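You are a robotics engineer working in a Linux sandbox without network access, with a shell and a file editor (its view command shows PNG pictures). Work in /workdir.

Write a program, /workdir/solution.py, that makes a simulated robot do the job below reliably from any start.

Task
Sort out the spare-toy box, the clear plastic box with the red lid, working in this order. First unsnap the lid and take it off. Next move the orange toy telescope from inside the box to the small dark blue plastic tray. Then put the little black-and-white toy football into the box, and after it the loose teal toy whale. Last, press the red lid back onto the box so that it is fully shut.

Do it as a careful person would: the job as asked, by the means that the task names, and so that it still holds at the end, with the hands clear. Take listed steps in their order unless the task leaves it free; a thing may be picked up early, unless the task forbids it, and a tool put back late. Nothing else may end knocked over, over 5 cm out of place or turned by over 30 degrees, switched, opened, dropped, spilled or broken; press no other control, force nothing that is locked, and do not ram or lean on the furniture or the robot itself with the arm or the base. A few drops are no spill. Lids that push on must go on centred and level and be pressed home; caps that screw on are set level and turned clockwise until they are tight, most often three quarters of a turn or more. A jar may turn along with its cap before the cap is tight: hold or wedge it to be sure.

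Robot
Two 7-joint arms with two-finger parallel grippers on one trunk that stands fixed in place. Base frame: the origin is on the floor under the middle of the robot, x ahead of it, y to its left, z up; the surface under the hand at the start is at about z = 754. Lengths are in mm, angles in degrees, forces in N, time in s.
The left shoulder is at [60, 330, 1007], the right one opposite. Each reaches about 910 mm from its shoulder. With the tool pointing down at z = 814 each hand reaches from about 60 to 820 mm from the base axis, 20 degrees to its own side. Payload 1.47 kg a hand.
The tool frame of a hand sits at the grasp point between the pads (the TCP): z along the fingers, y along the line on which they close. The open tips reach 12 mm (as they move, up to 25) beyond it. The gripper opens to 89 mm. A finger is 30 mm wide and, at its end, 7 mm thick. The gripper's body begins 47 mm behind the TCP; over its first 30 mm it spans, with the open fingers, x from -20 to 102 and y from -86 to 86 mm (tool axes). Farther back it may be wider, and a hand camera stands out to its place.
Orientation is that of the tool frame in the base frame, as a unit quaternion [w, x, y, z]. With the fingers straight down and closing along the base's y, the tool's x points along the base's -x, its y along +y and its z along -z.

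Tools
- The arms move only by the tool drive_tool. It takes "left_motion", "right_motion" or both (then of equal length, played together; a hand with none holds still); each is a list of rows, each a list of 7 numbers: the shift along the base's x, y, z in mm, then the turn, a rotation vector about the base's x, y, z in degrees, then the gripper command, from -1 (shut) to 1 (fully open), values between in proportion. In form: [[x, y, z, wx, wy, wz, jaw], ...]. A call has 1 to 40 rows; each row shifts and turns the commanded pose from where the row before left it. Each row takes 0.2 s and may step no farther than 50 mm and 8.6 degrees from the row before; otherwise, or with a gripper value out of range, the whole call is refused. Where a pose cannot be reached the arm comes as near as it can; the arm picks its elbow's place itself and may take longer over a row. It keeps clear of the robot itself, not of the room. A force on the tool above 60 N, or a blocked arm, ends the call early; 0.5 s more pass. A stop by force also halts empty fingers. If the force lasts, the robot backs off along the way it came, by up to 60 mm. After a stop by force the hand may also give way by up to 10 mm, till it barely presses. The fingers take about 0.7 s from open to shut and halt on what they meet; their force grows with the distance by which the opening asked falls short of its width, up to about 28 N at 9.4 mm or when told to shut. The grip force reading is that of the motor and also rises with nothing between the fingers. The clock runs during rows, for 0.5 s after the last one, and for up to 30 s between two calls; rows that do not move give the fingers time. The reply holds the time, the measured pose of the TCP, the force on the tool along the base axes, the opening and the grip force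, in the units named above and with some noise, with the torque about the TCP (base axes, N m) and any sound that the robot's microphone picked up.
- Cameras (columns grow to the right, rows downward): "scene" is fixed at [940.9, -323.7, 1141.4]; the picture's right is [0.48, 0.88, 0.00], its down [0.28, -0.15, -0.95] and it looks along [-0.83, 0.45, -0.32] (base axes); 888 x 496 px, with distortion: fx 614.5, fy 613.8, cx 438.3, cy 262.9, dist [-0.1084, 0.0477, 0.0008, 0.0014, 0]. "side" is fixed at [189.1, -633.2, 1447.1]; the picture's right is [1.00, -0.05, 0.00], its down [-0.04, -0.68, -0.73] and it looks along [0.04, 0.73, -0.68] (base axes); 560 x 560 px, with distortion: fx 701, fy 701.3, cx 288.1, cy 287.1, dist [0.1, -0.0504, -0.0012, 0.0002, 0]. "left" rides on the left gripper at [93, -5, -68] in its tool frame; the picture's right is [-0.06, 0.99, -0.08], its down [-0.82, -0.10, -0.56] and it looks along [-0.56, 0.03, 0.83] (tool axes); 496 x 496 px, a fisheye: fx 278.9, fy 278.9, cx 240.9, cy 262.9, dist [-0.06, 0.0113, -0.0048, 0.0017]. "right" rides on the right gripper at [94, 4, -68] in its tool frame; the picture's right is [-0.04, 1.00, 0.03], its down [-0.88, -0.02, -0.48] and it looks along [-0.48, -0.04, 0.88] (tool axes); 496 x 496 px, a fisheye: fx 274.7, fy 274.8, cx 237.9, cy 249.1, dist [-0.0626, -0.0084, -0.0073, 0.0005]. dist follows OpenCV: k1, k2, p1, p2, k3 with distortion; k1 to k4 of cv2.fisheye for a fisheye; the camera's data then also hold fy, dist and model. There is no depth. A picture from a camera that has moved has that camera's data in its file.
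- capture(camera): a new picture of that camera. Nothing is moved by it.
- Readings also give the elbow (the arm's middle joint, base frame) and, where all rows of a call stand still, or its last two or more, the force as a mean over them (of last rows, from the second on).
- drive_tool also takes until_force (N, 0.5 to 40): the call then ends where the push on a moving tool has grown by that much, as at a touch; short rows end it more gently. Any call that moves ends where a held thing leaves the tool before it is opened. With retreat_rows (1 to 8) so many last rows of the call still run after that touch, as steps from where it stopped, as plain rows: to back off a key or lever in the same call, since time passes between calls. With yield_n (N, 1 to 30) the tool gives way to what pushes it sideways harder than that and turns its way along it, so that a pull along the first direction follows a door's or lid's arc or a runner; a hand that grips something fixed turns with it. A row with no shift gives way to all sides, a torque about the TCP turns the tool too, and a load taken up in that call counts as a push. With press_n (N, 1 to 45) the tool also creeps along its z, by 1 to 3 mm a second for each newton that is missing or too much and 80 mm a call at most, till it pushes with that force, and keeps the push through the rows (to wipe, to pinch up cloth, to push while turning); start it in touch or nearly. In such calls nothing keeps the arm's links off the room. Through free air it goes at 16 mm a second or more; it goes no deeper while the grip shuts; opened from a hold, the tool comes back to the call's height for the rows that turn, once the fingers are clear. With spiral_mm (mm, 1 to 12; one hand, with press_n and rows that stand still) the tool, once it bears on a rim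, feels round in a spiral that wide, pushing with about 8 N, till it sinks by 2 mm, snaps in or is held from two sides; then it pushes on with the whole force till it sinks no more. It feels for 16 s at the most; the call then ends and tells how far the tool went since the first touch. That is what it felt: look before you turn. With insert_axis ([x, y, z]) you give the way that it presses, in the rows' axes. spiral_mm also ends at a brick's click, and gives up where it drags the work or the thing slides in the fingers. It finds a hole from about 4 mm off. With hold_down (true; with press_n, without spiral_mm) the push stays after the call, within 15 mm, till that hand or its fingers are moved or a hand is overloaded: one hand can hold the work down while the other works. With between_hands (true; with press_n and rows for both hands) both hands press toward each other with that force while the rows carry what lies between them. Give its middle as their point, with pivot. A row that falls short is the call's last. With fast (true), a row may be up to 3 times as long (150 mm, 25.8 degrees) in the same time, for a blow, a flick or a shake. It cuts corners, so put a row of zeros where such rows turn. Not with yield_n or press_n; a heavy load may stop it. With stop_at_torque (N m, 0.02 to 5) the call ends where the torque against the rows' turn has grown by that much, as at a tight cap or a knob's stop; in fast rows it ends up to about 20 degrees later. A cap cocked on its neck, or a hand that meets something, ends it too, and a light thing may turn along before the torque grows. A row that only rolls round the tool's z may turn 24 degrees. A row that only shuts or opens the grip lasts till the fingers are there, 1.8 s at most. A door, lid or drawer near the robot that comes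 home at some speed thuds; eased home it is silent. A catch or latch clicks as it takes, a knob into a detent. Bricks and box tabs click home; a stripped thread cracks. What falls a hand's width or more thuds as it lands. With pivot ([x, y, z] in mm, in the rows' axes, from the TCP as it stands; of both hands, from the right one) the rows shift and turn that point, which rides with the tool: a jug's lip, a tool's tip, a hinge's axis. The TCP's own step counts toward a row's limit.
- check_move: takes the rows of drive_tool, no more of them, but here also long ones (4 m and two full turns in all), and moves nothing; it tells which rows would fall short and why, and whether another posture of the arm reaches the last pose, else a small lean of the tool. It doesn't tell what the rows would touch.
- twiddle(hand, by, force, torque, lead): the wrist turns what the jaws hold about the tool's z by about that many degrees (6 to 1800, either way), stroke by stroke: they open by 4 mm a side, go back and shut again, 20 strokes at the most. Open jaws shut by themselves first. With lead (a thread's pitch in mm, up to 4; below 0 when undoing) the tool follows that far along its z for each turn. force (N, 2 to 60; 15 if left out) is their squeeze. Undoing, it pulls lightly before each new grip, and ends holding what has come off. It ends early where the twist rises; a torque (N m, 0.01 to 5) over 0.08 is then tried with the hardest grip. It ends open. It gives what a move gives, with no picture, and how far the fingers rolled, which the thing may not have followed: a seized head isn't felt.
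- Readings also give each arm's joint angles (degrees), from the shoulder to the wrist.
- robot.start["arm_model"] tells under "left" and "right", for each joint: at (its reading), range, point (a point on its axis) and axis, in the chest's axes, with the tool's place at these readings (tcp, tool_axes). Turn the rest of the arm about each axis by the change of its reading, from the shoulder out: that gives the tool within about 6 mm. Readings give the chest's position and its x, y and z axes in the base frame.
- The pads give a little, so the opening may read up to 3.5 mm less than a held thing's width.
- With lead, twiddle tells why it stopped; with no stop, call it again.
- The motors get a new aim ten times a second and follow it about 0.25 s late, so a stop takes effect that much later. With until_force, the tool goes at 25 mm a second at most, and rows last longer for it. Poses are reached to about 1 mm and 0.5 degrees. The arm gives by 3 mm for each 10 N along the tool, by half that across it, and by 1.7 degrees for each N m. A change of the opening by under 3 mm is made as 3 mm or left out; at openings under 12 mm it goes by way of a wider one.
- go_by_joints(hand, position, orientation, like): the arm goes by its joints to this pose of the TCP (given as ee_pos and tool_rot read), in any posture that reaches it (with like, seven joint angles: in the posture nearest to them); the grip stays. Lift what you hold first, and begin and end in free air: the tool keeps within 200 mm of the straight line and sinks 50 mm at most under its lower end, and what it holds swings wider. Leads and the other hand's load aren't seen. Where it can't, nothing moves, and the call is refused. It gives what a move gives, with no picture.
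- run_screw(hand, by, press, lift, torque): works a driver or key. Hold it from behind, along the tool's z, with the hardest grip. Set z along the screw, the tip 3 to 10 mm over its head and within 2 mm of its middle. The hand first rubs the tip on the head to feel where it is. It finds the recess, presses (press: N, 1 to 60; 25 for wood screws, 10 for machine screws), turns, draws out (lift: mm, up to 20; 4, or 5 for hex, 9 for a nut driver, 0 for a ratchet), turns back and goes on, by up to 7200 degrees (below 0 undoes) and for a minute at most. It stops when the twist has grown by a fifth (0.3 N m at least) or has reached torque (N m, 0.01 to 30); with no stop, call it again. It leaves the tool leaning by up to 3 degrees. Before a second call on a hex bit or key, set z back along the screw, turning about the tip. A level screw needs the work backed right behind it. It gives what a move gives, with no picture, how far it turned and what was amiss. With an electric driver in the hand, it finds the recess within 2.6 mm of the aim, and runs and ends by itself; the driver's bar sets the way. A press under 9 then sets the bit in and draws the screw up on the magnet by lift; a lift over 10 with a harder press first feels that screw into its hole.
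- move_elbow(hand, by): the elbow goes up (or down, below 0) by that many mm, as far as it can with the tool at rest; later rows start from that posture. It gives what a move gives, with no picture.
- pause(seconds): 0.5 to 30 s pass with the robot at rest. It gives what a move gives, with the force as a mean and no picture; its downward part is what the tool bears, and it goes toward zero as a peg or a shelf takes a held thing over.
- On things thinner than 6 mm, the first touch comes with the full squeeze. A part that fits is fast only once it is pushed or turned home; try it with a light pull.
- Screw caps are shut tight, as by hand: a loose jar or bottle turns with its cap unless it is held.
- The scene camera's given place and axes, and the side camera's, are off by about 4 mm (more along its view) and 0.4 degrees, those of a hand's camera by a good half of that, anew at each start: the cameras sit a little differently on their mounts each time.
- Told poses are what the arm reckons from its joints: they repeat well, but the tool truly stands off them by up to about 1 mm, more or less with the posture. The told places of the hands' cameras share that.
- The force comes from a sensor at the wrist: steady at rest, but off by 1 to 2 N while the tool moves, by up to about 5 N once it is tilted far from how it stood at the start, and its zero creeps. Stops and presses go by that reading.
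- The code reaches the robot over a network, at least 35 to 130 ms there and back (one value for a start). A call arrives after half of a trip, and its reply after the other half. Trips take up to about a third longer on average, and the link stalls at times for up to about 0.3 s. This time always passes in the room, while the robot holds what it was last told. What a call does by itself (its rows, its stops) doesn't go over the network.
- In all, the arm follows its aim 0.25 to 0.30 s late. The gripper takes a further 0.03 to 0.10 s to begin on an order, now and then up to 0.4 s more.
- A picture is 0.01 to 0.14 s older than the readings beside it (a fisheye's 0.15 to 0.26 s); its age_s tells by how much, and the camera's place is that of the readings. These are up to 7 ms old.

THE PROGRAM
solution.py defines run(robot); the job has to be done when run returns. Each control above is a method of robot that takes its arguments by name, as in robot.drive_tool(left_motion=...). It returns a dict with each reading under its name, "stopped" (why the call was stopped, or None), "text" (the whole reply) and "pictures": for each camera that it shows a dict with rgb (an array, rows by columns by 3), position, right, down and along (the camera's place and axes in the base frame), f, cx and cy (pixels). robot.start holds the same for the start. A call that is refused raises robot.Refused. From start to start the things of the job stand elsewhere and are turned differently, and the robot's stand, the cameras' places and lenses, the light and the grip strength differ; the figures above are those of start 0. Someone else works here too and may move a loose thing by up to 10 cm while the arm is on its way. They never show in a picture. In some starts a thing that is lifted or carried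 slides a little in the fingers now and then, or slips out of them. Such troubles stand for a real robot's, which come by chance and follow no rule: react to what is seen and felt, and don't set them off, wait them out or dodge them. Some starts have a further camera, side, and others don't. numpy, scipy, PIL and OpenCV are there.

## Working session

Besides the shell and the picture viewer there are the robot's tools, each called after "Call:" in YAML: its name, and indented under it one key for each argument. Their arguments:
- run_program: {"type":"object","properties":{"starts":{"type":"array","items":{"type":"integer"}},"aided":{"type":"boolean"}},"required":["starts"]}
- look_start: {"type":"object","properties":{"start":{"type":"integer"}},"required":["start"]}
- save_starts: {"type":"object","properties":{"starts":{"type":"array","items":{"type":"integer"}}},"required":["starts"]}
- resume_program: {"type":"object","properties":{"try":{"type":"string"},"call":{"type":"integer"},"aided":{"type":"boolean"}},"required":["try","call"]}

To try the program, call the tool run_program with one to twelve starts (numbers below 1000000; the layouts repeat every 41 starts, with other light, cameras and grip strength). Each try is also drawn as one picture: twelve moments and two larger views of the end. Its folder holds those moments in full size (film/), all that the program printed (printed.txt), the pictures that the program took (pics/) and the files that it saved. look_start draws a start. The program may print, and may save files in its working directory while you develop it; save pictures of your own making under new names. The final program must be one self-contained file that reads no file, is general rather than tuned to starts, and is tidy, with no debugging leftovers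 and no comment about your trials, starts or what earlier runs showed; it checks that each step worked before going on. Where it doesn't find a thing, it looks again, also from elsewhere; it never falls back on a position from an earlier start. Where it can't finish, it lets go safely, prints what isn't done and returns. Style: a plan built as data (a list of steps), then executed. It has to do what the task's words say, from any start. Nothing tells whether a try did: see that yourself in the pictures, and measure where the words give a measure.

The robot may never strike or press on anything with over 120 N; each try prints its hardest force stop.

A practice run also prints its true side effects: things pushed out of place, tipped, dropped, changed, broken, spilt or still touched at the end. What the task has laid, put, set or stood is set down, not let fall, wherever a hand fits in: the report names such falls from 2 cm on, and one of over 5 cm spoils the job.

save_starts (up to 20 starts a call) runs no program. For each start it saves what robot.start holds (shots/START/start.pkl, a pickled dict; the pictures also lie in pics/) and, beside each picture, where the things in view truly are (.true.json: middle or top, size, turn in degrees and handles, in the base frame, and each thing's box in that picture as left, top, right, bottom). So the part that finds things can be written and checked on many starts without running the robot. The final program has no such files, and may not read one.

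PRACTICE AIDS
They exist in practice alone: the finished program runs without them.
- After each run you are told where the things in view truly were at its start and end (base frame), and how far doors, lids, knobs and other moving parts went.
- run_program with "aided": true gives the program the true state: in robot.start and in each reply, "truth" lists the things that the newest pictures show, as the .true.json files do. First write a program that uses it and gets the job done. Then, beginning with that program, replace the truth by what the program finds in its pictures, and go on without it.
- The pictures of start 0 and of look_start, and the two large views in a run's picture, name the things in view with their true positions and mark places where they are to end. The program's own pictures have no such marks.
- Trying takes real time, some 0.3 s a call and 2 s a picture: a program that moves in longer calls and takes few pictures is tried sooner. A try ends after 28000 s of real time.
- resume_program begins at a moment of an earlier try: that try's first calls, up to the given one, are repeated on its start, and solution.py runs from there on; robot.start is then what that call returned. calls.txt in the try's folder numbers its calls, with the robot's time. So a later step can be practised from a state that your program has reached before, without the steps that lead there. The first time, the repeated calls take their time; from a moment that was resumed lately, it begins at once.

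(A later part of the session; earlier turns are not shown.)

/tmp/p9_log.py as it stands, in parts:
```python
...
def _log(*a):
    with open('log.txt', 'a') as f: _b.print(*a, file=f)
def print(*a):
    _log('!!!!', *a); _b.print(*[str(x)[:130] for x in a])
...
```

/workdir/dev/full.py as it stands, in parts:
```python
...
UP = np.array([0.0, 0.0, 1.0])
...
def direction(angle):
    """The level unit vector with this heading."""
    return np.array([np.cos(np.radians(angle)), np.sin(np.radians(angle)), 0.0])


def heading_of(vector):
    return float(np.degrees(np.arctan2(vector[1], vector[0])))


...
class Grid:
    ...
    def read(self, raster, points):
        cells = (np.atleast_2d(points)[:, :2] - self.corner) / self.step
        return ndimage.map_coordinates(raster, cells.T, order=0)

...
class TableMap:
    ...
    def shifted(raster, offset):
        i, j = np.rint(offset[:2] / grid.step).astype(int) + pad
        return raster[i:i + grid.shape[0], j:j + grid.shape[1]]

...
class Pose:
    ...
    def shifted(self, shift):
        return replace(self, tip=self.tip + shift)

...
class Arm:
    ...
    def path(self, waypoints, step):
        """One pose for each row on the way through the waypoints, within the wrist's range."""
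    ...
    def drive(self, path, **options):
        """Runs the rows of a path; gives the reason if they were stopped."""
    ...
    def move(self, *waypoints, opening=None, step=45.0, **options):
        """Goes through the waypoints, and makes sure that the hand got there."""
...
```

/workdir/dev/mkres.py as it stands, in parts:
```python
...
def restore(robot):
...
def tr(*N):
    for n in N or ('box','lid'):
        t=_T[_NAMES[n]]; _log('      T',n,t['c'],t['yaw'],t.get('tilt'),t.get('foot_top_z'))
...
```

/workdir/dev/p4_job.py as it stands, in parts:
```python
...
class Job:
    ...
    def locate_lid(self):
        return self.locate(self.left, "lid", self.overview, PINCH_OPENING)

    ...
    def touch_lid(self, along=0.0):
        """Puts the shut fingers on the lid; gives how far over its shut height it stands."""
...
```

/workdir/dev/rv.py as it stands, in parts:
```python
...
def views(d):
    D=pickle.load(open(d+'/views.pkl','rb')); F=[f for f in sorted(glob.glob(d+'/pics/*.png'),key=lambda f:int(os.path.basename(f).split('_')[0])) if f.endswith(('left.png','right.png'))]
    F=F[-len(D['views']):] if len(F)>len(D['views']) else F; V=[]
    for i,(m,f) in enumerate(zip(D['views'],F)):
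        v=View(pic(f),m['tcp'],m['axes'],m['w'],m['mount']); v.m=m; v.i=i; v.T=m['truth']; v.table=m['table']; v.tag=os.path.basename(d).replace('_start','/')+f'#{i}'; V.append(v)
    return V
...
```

View /workdir/dev/a.png

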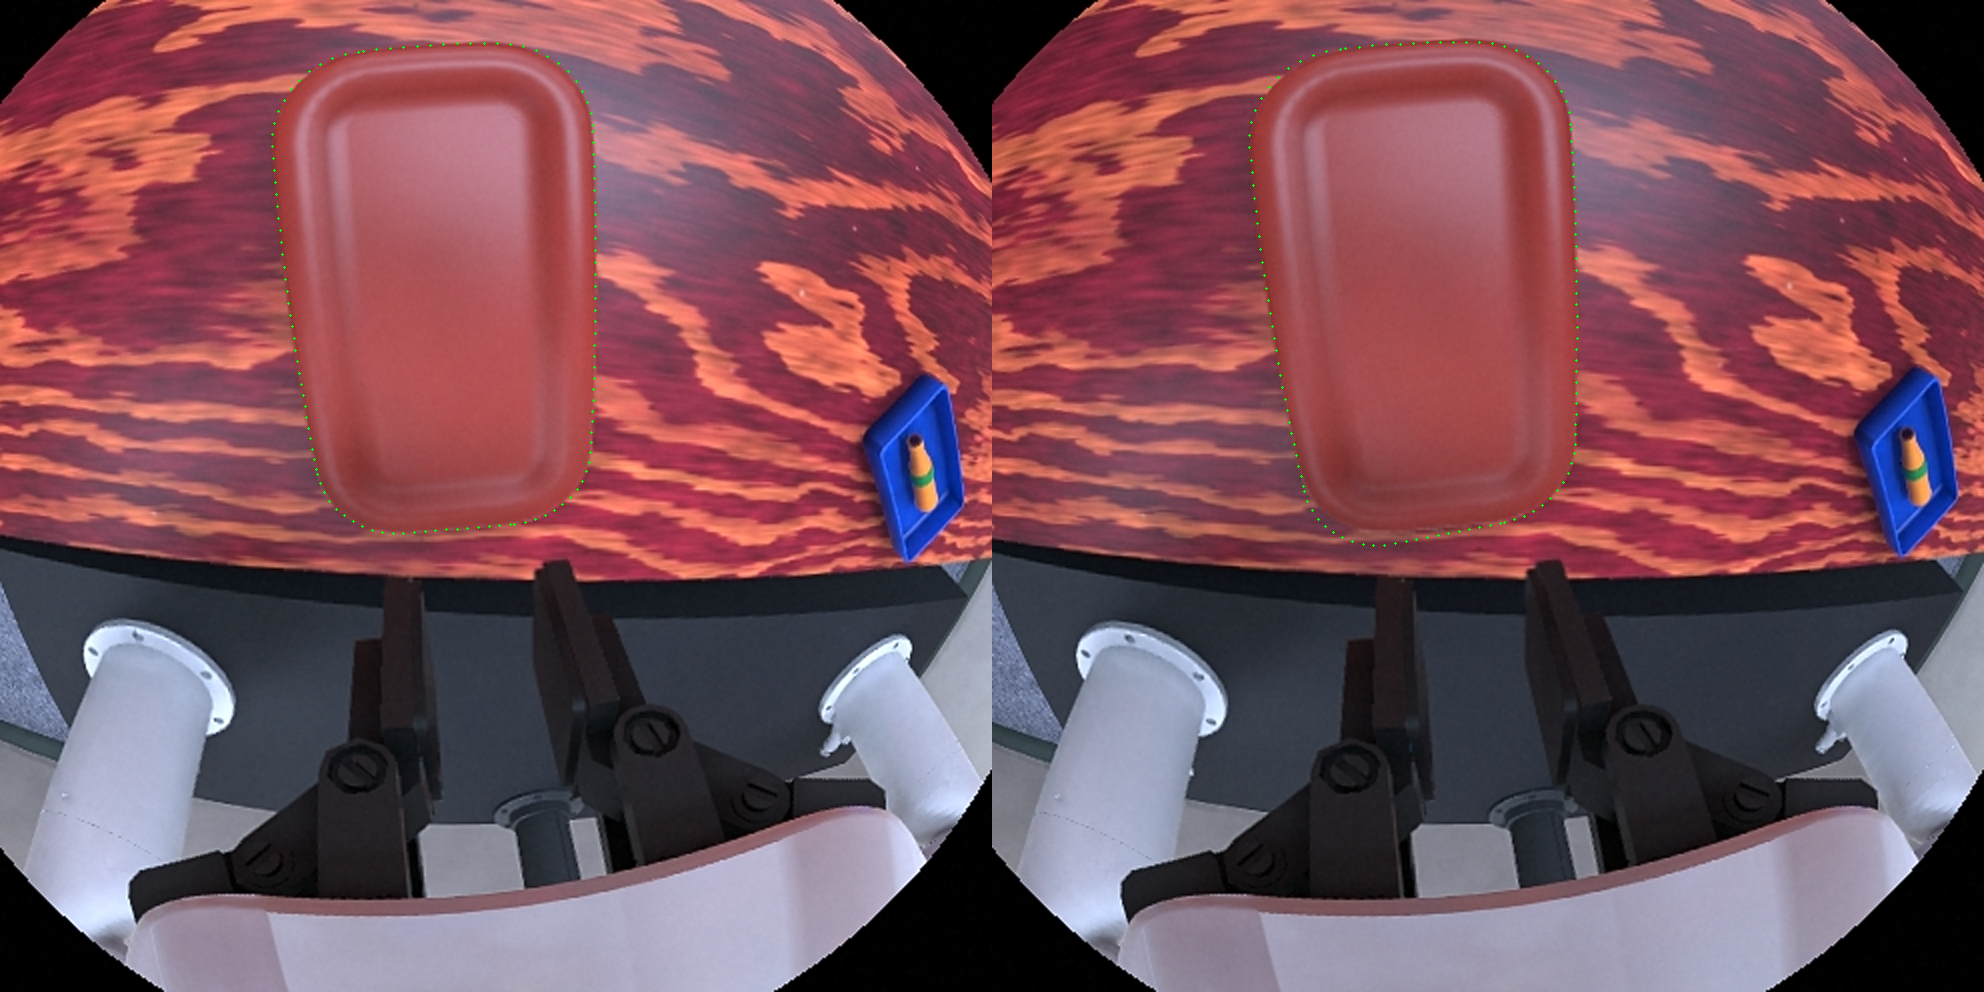

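```bash
cd /workdir/dev && python3 - <<'E'
import pickle,glob,re
for f in sorted(glob.glob('/workdir/runs/0[123]*/views.pkl')):
    d=f[:-9]
    try: L=open(d+'log.txt').read().split('\n')
    except: continue
    T=[l.split(']',1)[1] for l in L if 'TRUTH lid' in l]; P=[re.sub(r' q \[.*?\]','',l.split(' h',1)[1]) for l in L if ' press_lid<' in l]
    if P: print(d[-13:],T[0],'|',T[-1],P)
E
```

```text
/012_start12/  170.0 0 [801.0, 818.0] |  178.0 0 [802.0, 819.0] ['179 F [-11.2   5.1  39.5] w0.0  heard: snap', '179 F [0.5 0.  1. ] w0.0 ', '178 F [-11.2   5.2  39.5] w0.0 ', '178 F [ 0.8 -0.2  1. ] w0.0 ', '179 F [-11.4   5.3  39.5] w0.0 ', '179 F [ 0.2 -0.3  0.8] w0.0 ', '179 F [-9.8  5.6 39.3] w0.0 ', '179 F [0.7 0.  1.2] w0.0 ']
s/012_start6/  173.0 0 [810.0, 827.0] |  172.0 0 [811.0, 828.0] ['172 F [-15.    8.8  39.5] w0.0  heard: snap', '172 F [ 1.4 -0.8  2.4] w0.0 ', '172 F [-16.1   9.4  41.2] w0.0 ', '172 F [-0.8 -1.7  3.5] w0.0 ', '172 F [-15.5   9.1  40.8] w0.0 ', '172 F [-0.1 -0.1  4.1] w0.0 ', '172 F [-15.4   9.   40.6] w0.0 ', '172 F [ 0.  -0.2  3.9] w0.0 ', '172 F [-15.7   9.2  40.1] w0.0 ', '172 F [-0.2 -0.3  3.2] w0.0 ', '172 F [-14.4   8.6  40. ] w0.0 ', '172 F [-0.4  0.2  3.8] w0.0 ']
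s/018_start1/  166.0 0 [791.0, 808.0] |  167.0 0 [791.0, 808.0] ['167 F [-8.7  2.8 39.2] w0.0  heard: snap', '167 F [ 0.5 -0.2 -0.3] w0.0 ']
/018_start10/  -176.0 0 [808.0, 825.0] |  -175.0 0 [808.0, 825.0] ['-175 F [-8.6  3.8 39.7] w0.0  heard: snap', '-175 F [-0.3 -0.2  0.5] w0.0 ']
/018_start20/  -172.0 0 [798.0, 815.0] |  -171.0 0 [798.0, 815.0] ['-171 F [-6.3  4.2 40. ] w0.0  heard: snap', '-171 F [ 0.1  0.5 -0.2] w0.0 ']
/018_start21/  -177.0 0 [806.0, 822.0] |  -177.0 0 [806.0, 822.0] ['-176 F [-5.5  3.4 40.3] w0.0  heard: snap', '-176 F [ 0.4 -0.2  0. ] w0.0 ']
s/018_start5/  157.0 0 [807.0, 824.0] |  172.0 0 [807.0, 824.0] ['172 F [-15.5   7.8  39.7] w0.0  heard: snap', '172 F [ 0.1  0.1 -0.4] w0.0 ']
s/018_start9/  169.0 0 [805.0, 822.0] |  169.0 0 [805.0, 822.0] ['169 F [-15.6   4.6  40. ] w0.0 ', '169 F [ 0.3 -0.3 -0.4] w0.0  heard: snap']
s/019_start0/  -166.0 0 [805.0, 822.0] |  -166.0 0 [805.0, 822.0] ['-166 F [-6.1  4.9 42. ] w0.0  heard: snap', '-166 F [ 0.2 -0.1  0. ] w0.0 ']
/019_start11/  164.0 0 [810.0, 827.0] |  172.0 0 [810.0, 827.0] ['172 F [-4.9  3.9 39.6] w0.0  heard: snap', '172 F [0.9 0.3 0.8] w0.0 ']
/019_start14/  175.0 0 [811.0, 828.0] |  175.0 0 [811.0, 828.0] ['175 F [-4.6  2.4 40.3] w0.0  heard: snap', '175 F [ 0.5  0.3 -0.4] w0.0 ']
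/019_start16/  168.0 0 [810.0, 826.0] |  175.0 0 [810.0, 826.0] ['175 F [-10.1   5.3  39.8] w0.0  heard: snap', '175 F [-0.4 -0.3 -0.2] w0.0 ']
s/019_start2/  172.0 0 [808.0, 825.0] |  172.0 0 [808.0, 825.0] ['172 F [-11.2   9.7  41. ] w0.0  heard: snap', '172 F [-0.5  0.2 -0.2] w0.0 ']
/019_start24/  -162.0 0 [801.0, 817.0] |  -160.0 0 [801.0, 817.0] ['-161 F [-10.1   4.4  41.7] w0.0  heard: snap', '-160 F [ 0.2  0.  -0.3] w0.0 ']
/019_start28/  -176.0 0 [796.0, 813.0] |  -176.0 0 [796.0, 813.0] ['-176 F [-7.3  5.3 38.8] w0.0  heard: snap', '-176 F [ 0.7 -0.5  0.4] w0.0 ']
s/019_start3/  177.0 0 [810.0, 826.0] |  178.0 0 [809.0, 826.0] ['177 F [-10.7  11.   38.3] w0.0  heard: snap', '177 F [ 0.   0.6 -0.7] w0.0 ']
s/019_start7/  160.0 0 [799.0, 816.0] |  160.0 0 [800.0, 817.0] ['160 F [-12.8   9.3  40.1] w0.0  heard: snap', '160 F [-0.2 -0.2 -0.1] w0.0 ']
/022_start15/  -158.0 0 [808.0, 825.0] |  -157.0 0 [808.0, 825.0] ['-158 F [-7.7  3.8 39.6] w0.0  heard: snap', '-158 F [ 0.  -0.3  0.2] w0.0 ']
/022_start17/  171.0 0 [804.0, 821.0] |  180.0 0 [804.0, 821.0] ['180 F [-7.6  4.2 40.3] w0.0  heard: snap', '180 F [ 0.1  0.3 -0.1] w0.0 ']
/022_start18/  -167.0 0 [802.0, 819.0] |  -165.0 0 [802.0, 819.0] ['-166 F [-6.4  4.3 40.8] w0.0  heard: snap', '-165 F [ 0.  -0.1  0.2] w0.0 ']
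/022_start19/  167.0 0 [803.0, 820.0] |  168.0 0 [803.0, 820.0] ['168 F [-7.2  7.7 38.7] w0.0  heard: snap', '168 F [0.  0.1 0. ] w0.0 ']
/022_start22/  163.0 0 [807.0, 824.0] |  162.0 0 [807.0, 824.0] ['162 F [-6.3  6.8 39. ] w0.0  heard: snap', '162 F [-0.5  0.6  0.4] w0.0 ']
/022_start25/  157.0 0 [799.0, 816.0] |  156.0 0 [799.0, 816.0] ['156 F [-6.6  4.  40. ] w0.0  heard: snap', '156 F [-0.7  0.4  0.6] w0.0 ']
/022_start26/  -175.0 0 [799.0, 816.0] |  -174.0 0 [799.0, 816.0] ['-174 F [-10.3   8.3  39.4] w0.0  heard: snap', '-174 F [-0.6  0.1  0.1] w0.0 ']
/022_start29/  177.0 0 [810.0, 827.0] |  177.0 0 [810.0, 827.0] ['177 F [-13.7  11.5  41.4] w0.0  heard: snap', '177 F [-0.2 -0.4 -0.3] w0.0 ']
s/022_start4/  -167.0 0 [802.0, 819.0] |  -167.0 0 [802.0, 819.0] ['-167 F [-10.7   6.4  39.1] w0.0  heard: snap', '-167 F [-0.1  0.2  0. ] w0.0 ']
/022_start52/  164.0 0 [810.0, 827.0] |  172.0 0 [810.0, 827.0] ['172 F [-6.2  4.6 39.1] w0.0  heard: snap', '172 F [-0.2 -0.1 -0.1] w0.0 ']
s/022_start8/  -160.0 0 [801.0, 817.0] |  -158.0 0 [801.0, 817.0] ['-158 F [-7.9  3.8 39.9] w0.0  heard: snap', '-158 F [ 0.  -0.2 -0.2] w0.0 ']
/025_start13/  168.0 1 [827.0, 847.0] |  166.0 0 [800.0, 817.0] ['166 F [-11.5   9.4  39.8] w0.0  heard: snap', '166 F [ 0.3 -0.7  0.1] w0.0 ']
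/029_start48/  160.0 0 [799.0, 816.0] |  159.0 0 [799.0, 816.0] ['159 F [-7.4  5.8 38.5] w0.0  heard: snap', '160 F [0.3 0.1 0.1] w0.0 ']
/029_start50/  169.0 0 [805.0, 822.0] |  169.0 0 [806.0, 823.0] ['169 F [-10.9   2.4  39.8] w0.0  heard: snap', '169 F [-0.3 -0.1 -0.1] w0.0 ']
/029_start51/  -176.0 0 [808.0, 825.0] |  -174.0 0 [808.0, 825.0] ['-175 F [-5.4  2.2 39.5] w0.0  heard: snap', '-175 F [ 0.3 -0.8 -0.2] w0.0 ']
/029_start66/  157.0 0 [799.0, 816.0] |  157.0 0 [800.0, 817.0] ['157 F [-10.9   7.1  40.4] w0.0  heard: snap', '157 F [ 0.1 -0.2 -0.5] w0.0 ']
/029_start73/  180.0 0 [808.0, 825.0] |  -180.0 0 [808.0, 825.0] ['-179 F [-11.2   8.2  38.8] w0.0  heard: snap', '-180 F [ 0.1 -0.1 -0.4] w0.0 ']
/029_start74/  170.0 0 [807.0, 824.0] |  171.0 0 [807.0, 824.0] ['170 F [-9.2  5.8 39.7] w0.0  heard: snap', '171 F [-0.7  0.1  0. ] w0.0 ']
/029_start76/  168.0 0 [807.0, 824.0] |  169.0 0 [807.0, 824.0] ['169 F [-6.2  5.  40.6] w0.0  heard: snap', '169 F [0.2 0.4 0.2] w0.0 ']
/029_start79/  160.0 0 [798.0, 815.0] |  164.0 0 [797.0, 814.0] ['164 F [-10.1  10.4  38.3] w0.0  heard: snap', '164 F [0.  0.5 0.6] w0.0 ']
/030_start41/  -166.0 0 [805.0, 822.0] |  -168.0 0 [805.0, 822.0] ['-169 F [-7.9  3.6 41. ] w0.0  heard: snap', '-169 F [-0.1  0.3 -0.2] w0.0 ']
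/030_start42/  166.0 0 [791.0, 808.0] |  167.0 0 [793.0, 809.0] ['167 F [-14.    5.1  39.4] w0.0 ', '167 F [0.  0.2 0. ] w0.0  heard: snap']
/030_start46/  157.0 0 [807.0, 824.0] |  174.0 1 [808.0, 827.0] ['174 F [-8.5  5.2 38.8] w0.0  heard: snap', '174 F [0.1 0.  0.3] w0.0 ']
/030_start48/  160.0 0 [799.0, 816.0] |  160.0 0 [799.0, 816.0] ['160 F [-7.1  7.6 40.6] w0.0  heard: snap', '160 F [ 0.1 -0.2 -0.4] w0.0 ']
/030_start51/  -176.0 0 [808.0, 825.0] |  -178.0 0 [808.0, 825.0] ['-178 F [-4.9  1.5 39.9] w0.0  heard: snap', '-178 F [ 0.7 -0.4  0.5] w0.0 ']
/030_start53/  170.0 0 [801.0, 818.0] |  -173.0 0 [801.0, 818.0] ['-173 F [-7.9  2.6 37.4] w0.0  heard: snap', '-173 F [-0.4 -0.4 -0.5] w0.0 ']
/030_start62/  -177.0 0 [806.0, 822.0] |  -168.0 0 [807.0, 825.0] ['-168 F [-13.9   7.2  40. ] w0.0  heard: snap', '-168 F [-0.2  0.  -0.3] w0.0 ']
/030_start79/  160.0 0 [798.0, 815.0] |  169.0 0 [799.0, 816.0] ['168 F [-10.6  10.   38.5] w0.0  heard: snap', '168 F [-0.1  0.5  0.4] w0.0 ']
```

```bash
cd /workdir/dev && cat > x7.py <<'E'
def run(robot):
    J=restore(robot); L=J.left; J.lid_shut=False
    J.locate_lid()
    for back,n in ((6,3),(4,3),(0,3),(8,4)):
        z=J.touch_lid(); _log('touch',round(z,2)); tr()
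        inward=direction(heading_of(L.shoulder-L.aim.tip))
        L.drive([L.aim.shifted(back*min(k/n,1)*inward) for k in range(1,11)],press_n=40); tr()
        L.drive(L.path([L.aim.shifted(12*UP-back*inward),L.aim.shifted(45*UP-back*inward)],8.)); tr()
    z=J.touch_lid(); _log('touch',round(z,2)); L.move(L.aim.shifted(40*UP))
E
python3 mkres.py x7.py 030_start42:23
```

```text
1403 full.py
030_start42:23 resume at call 117
```

Call:
resume_program:
  try: "030_start42"
  call: 117
  aided: true

```text
start 42: the program ran to its end; ended at 271 s after 21 calls; force stops 0; side effects: none; picture: runs/031_start42/film.png
truly, at the start (base frame, mm): spare toy box middle [526.0, 190.0, 771.0], turned 166.0 degrees; toy telescope middle [526.0, 190.0, 754.0], turned 76.0 degrees; toy tray top [436.0, -129.0, 744.0], turned -153.0 degrees; toy football middle [402.0, 82.0, 749.0], turned -24.0 degrees; spares box top [526.0, 190.0, 744.0], turned 166.0 degrees; toy whale middle [595.0, -188.0, 748.0], turned 153.0 degrees; lid middle [526.0, 190.0, 800.0], turned 166.0 degrees; small tray middle [436.0, -129.0, 753.0], turned -153.0 degrees; flask cup middle [722.0, -265.0, 972.0], turned 81.0 degrees; vacuum flask middle [722.0, -265.0, 867.0], turned 81.0 degrees
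truly, at the end (base frame, mm): spare toy box middle [529.0, 184.0, 771.0], turned 167.0 degrees; toy telescope middle [438.0, -128.0, 754.0], turned 26.0 degrees; toy tray top [436.0, -129.0, 744.0], turned -153.0 degrees; toy football middle [502.0, 201.0, 753.0], turned -8.0 degrees; spares box top [529.0, 184.0, 744.0], turned 167.0 degrees; toy whale middle [554.0, 174.0, 752.0], turned -178.0 degrees; lid middle [529.0, 184.0, 800.0], turned 167.0 degrees; wrapped card stack middle [827.0, 219.0, 772.0], turned -113.0 degrees; wrapped card stack middle [826.0, 218.0, 763.0], turned -112.0 degrees; wrapped card stack middle [827.0, 219.0, 755.0], turned -113.0 degrees; wrapped card stack middle [826.0, 218.0, 746.0], turned -112.0 degrees; ink-stained blank top lid tab middle [682.0, 447.0, 741.0], turned to 0.0 degrees (shut 0.0, open 90.0); wrapped card stack middle [827.0, 298.0, 772.0], turned 158.0 degrees; wrapped card stack middle [827.0, 297.0, 763.0], turned 159.0 degrees; wrapped card stack middle [827.0, 299.0, 755.0], turned 158.0 degrees; toy bear middle [813.0, 43.0, 747.0], turned -129.0 degrees
truly, parts that move: ink-stained blank top lid tab turns from 0 (shut) to 90 (open) degrees: 0 at the start, 0 to 0 on the way, 0 at the end; ink-stained blank top right dust flap turns from -30 (shut) to 110 (open) degrees: 0 at the start, 0 to 0 on the way, 0 at the end; ink-stained blank top lid turns from 0 (shut) to 100 (open) degrees: 90 at the start, 90 to 90 on the way, 90 at the end; ink-stained blank top left dust flap turns from -30 (shut) to 110 (open) degrees: -0 at the start, -0 to -0 on the way, -0 at the end; ink-stained blank side panel turns from 3 (shut) to 90 (open) degrees: 3 at the start, 3 to 3 on the way, 3 at the end; ink-stained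 blank front panel turns from 1 (shut) to 179 (open) degrees: 3 at the start, 3 to 3 on the way, 3 at the end; ink-stained blank bottom right dust flap turns from -30 (shut) to 110 (open) degrees: 0 at the start, 0 to 0 on the way, 0 at the end; top green flat box blank top lid tab turns from 0 (shut) to 90 (open) degrees: -0 at the start, -0 to -0 on the way, -0 at the end
```

```bash
cd /workdir/dev && cat /workdir/runs/031_start42/log.txt | cut -c1-220 | head -120; echo ----; cat x7.py
```

```text
1 228.7 travel<locate L [476.9 198.4 889.3] h166 F [-0.1  0.1  0.2] w23.2 q [  8  -3  10 129   1  54   3] 
2 LOOK #0 left
      spot lid [524.8 184.1 810.3] h-12.8 tilt[ 0.7 -0.7] s0.98 ERR [-1.2 -0.9] 0.2
3 230.6 travel<touch_lid L [525.  183.8 826.3] h167 F [0.4 0.5 0.2] w0.0 q [  8  12  10 122  -3  46   7] 
4 233.6 touch_lid L [524.6 184.  804.4] h167 F [-0.3  0.2  0.7] w0.0 q [  8  15  10 123  -4  42   7] TOUCH
touch -0.14
      T box [526. 185. 771.] 167.0 0 [740.0, 801.0]
      T lid [526. 185. 801.] 167.0 0 [793.0, 809.0]
5 236.3  L [525.  184.1 802.5] h167 F [-10.    4.7  41.3] w0.0 q [  8  15   9 124  -4  41   7]  heard: snap
      T box [527. 185. 771.] 167.0 0 [740.0, 801.0]
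      T lid [527. 185. 800.] 167.0 0 [791.0, 808.0]
6 238.4  L [524.9 184.1 823.8] h167 F [0.2 0.4 0.1] w0.0 q [  8  12  10 123  -3  45   6] 
      T box [527. 185. 771.] 167.0 0 [740.0, 801.0]
      T lid [527. 185. 800.] 167.0 0 [791.0, 808.0]
7 239.3 travel<touch_lid L [524.6 184.1 826.9] h167 F [0.2 0.4 0.1] w0.0 q [  8  12  10 122  -3  46   6] 
8 242.7 touch_lid L [525.  184.  803.3] h167 F [ 0.2 -0.2  0.5] w0.0 q [  8  15  10 123  -3  42   7] TOUCH
touch -1.24
      T box [527. 185. 771.] 167.0 0 [740.0, 801.0]
      T lid [527. 185. 800.] 167.0 0 [791.0, 808.0]
9 245.4  L [525.7 183.9 802.5] h167 F [-11.1   4.3  38.8] w0.0 q [  8  15   9 124  -4  41   7] 
      T box [527. 184. 771.] 167.0 0 [740.0, 801.0]
      T lid [527. 184. 800.] 167.0 0 [791.0, 808.0]
10 247.5  L [524.1 184.2 825.9] h167 F [0.2 0.3 0.4] w0.0 q [  8  12  10 122  -3  46   7] 
      T box [527. 184. 771.] 167.0 0 [740.0, 801.0]
      T lid [527. 184. 800.] 167.0 0 [791.0, 808.0]
11 248.6 travel<touch_lid L [525.3 184.3 826.3] h168 F [-0.3 -0.1  0.5] w0.0 q [  8  12  10 122  -3  46   7] 
12 251.7 touch_lid L [525.5 184.1 803.3] h167 F [0.2 0.2 0.9] w0.0 q [  8  15   9 123  -4  42   8] TOUCH
touch -1.24
      T box [527. 184. 771.] 167.0 0 [740.0, 801.0]
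      T lid [527. 184. 800.] 167.0 0 [791.0, 808.0]
      TRUTH spare toy box [532. 183. 771.] 167.0 0 [740.0, 801.0]
      TRUTH toy football [505. 200. 753.] -8.0 69 [740.0, 765.0]
      TRUTH toy whale [557. 174. 752.] -178.0 0 [744.0, 759.0]
      TRUTH lid [532. 183. 800.] 167.0 0 [791.0, 808.0]
13 254.4  L [530.1 182.2 802.5] h167 F [-11.6   4.1  39.8] w0.0 q [  8  16   9 122  -4  42   8] 
      T box [532. 183. 771.] 167.0 0 [740.0, 801.0]
      T lid [532. 183. 800.] 167.0 0 [791.0, 808.0]
      TRUTH spare toy box [528. 184. 771.] 167.0 0 [740.0, 801.0]
      TRUTH toy football [501. 202. 753.] -8.0 69 [740.0, 765.0]
      TRUTH toy whale [554. 175. 752.] -178.0 0 [744.0, 759.0]
      TRUTH lid [528. 184. 800.] 167.0 0 [791.0, 808.0]
14 256.5  L [525.3 183.7 824.8] h167 F [-0.4  0.4  0.5] w0.0 q [  8  12  10 122  -3  45   7] 
      T box [528. 184. 771.] 167.0 0 [740.0, 801.0]
      T lid [528. 184. 800.] 167.0 0 [791.0, 808.0]
15 257.4 travel<touch_lid L [524.5 184.4 826.1] h168 F [-0.1  0.1  0.1] w0.0 q [  8  12  10 122  -3  46   7] 
16 260.6 touch_lid L [524.7 184.5 803.4] h167 F [0.  0.2 0.5] w0.0 q [  8  15   9 123  -4  42   7] TOUCH
touch -1.14
      T box [528. 184. 771.] 167.0 0 [740.0, 801.0]
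      T lid [528. 184. 800.] 167.0 0 [791.0, 808.0]
17 263.2  L [524.9 184.1 802.5] h167 F [-6.5  2.3 39.6] w0.0 q [  8  14   9 124  -4  41   7] 
      T box [529. 184. 771.] 167.0 0 [740.0, 801.0]
      T lid [529. 184. 800.] 167.0 0 [791.0, 808.0]
18 265.3  L [524.6 184.5 823.6] h167 F [-0.3  0.3  0.1] w0.0 q [  8  12  10 122  -3  45   7] 
      T box [529. 184. 771.] 167.0 0 [740.0, 801.0]
      T lid [529. 184. 800.] 167.0 0 [791.0, 808.0]
19 266.3 travel<touch_lid L [525.4 184.1 826.5] h167 F [0.  0.2 0. ] w0.0 q [  8  12  10 122  -3  46   7] 
20 269.4 touch_lid L [525.1 184.  803. ] h167 F [ 0.4 -0.1  0.6] w0.0 q [  8  15   9 123  -4  42   8] TOUCH
touch -1.54
21 270.4  L [525.3 183.6 843.9] h167 F [0.  0.2 0. ] w0.0 q [  8  11  10 121  -2  48   7] 
----
def run(robot):
    J=restore(robot); L=J.left; J.lid_shut=False
    J.locate_lid()
    for back,n in ((6,3),(4,3),(0,3),(8,4)):
        z=J.touch_lid(); _log('touch',round(z,2)); tr()
        inward=direction(heading_of(L.shoulder-L.aim.tip))
        L.drive([L.aim.shifted(back*min(k/n,1)*inward) for k in range(1,11)],press_n=40); tr()
        L.drive(L.path([L.aim.shifted(12*UP-back*inward),L.aim.shifted(45*UP-back*inward)],8.)); tr()
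    z=J.touch_lid(); _log('touch',round(z,2)); L.move(L.aim.shifted(40*UP))
```

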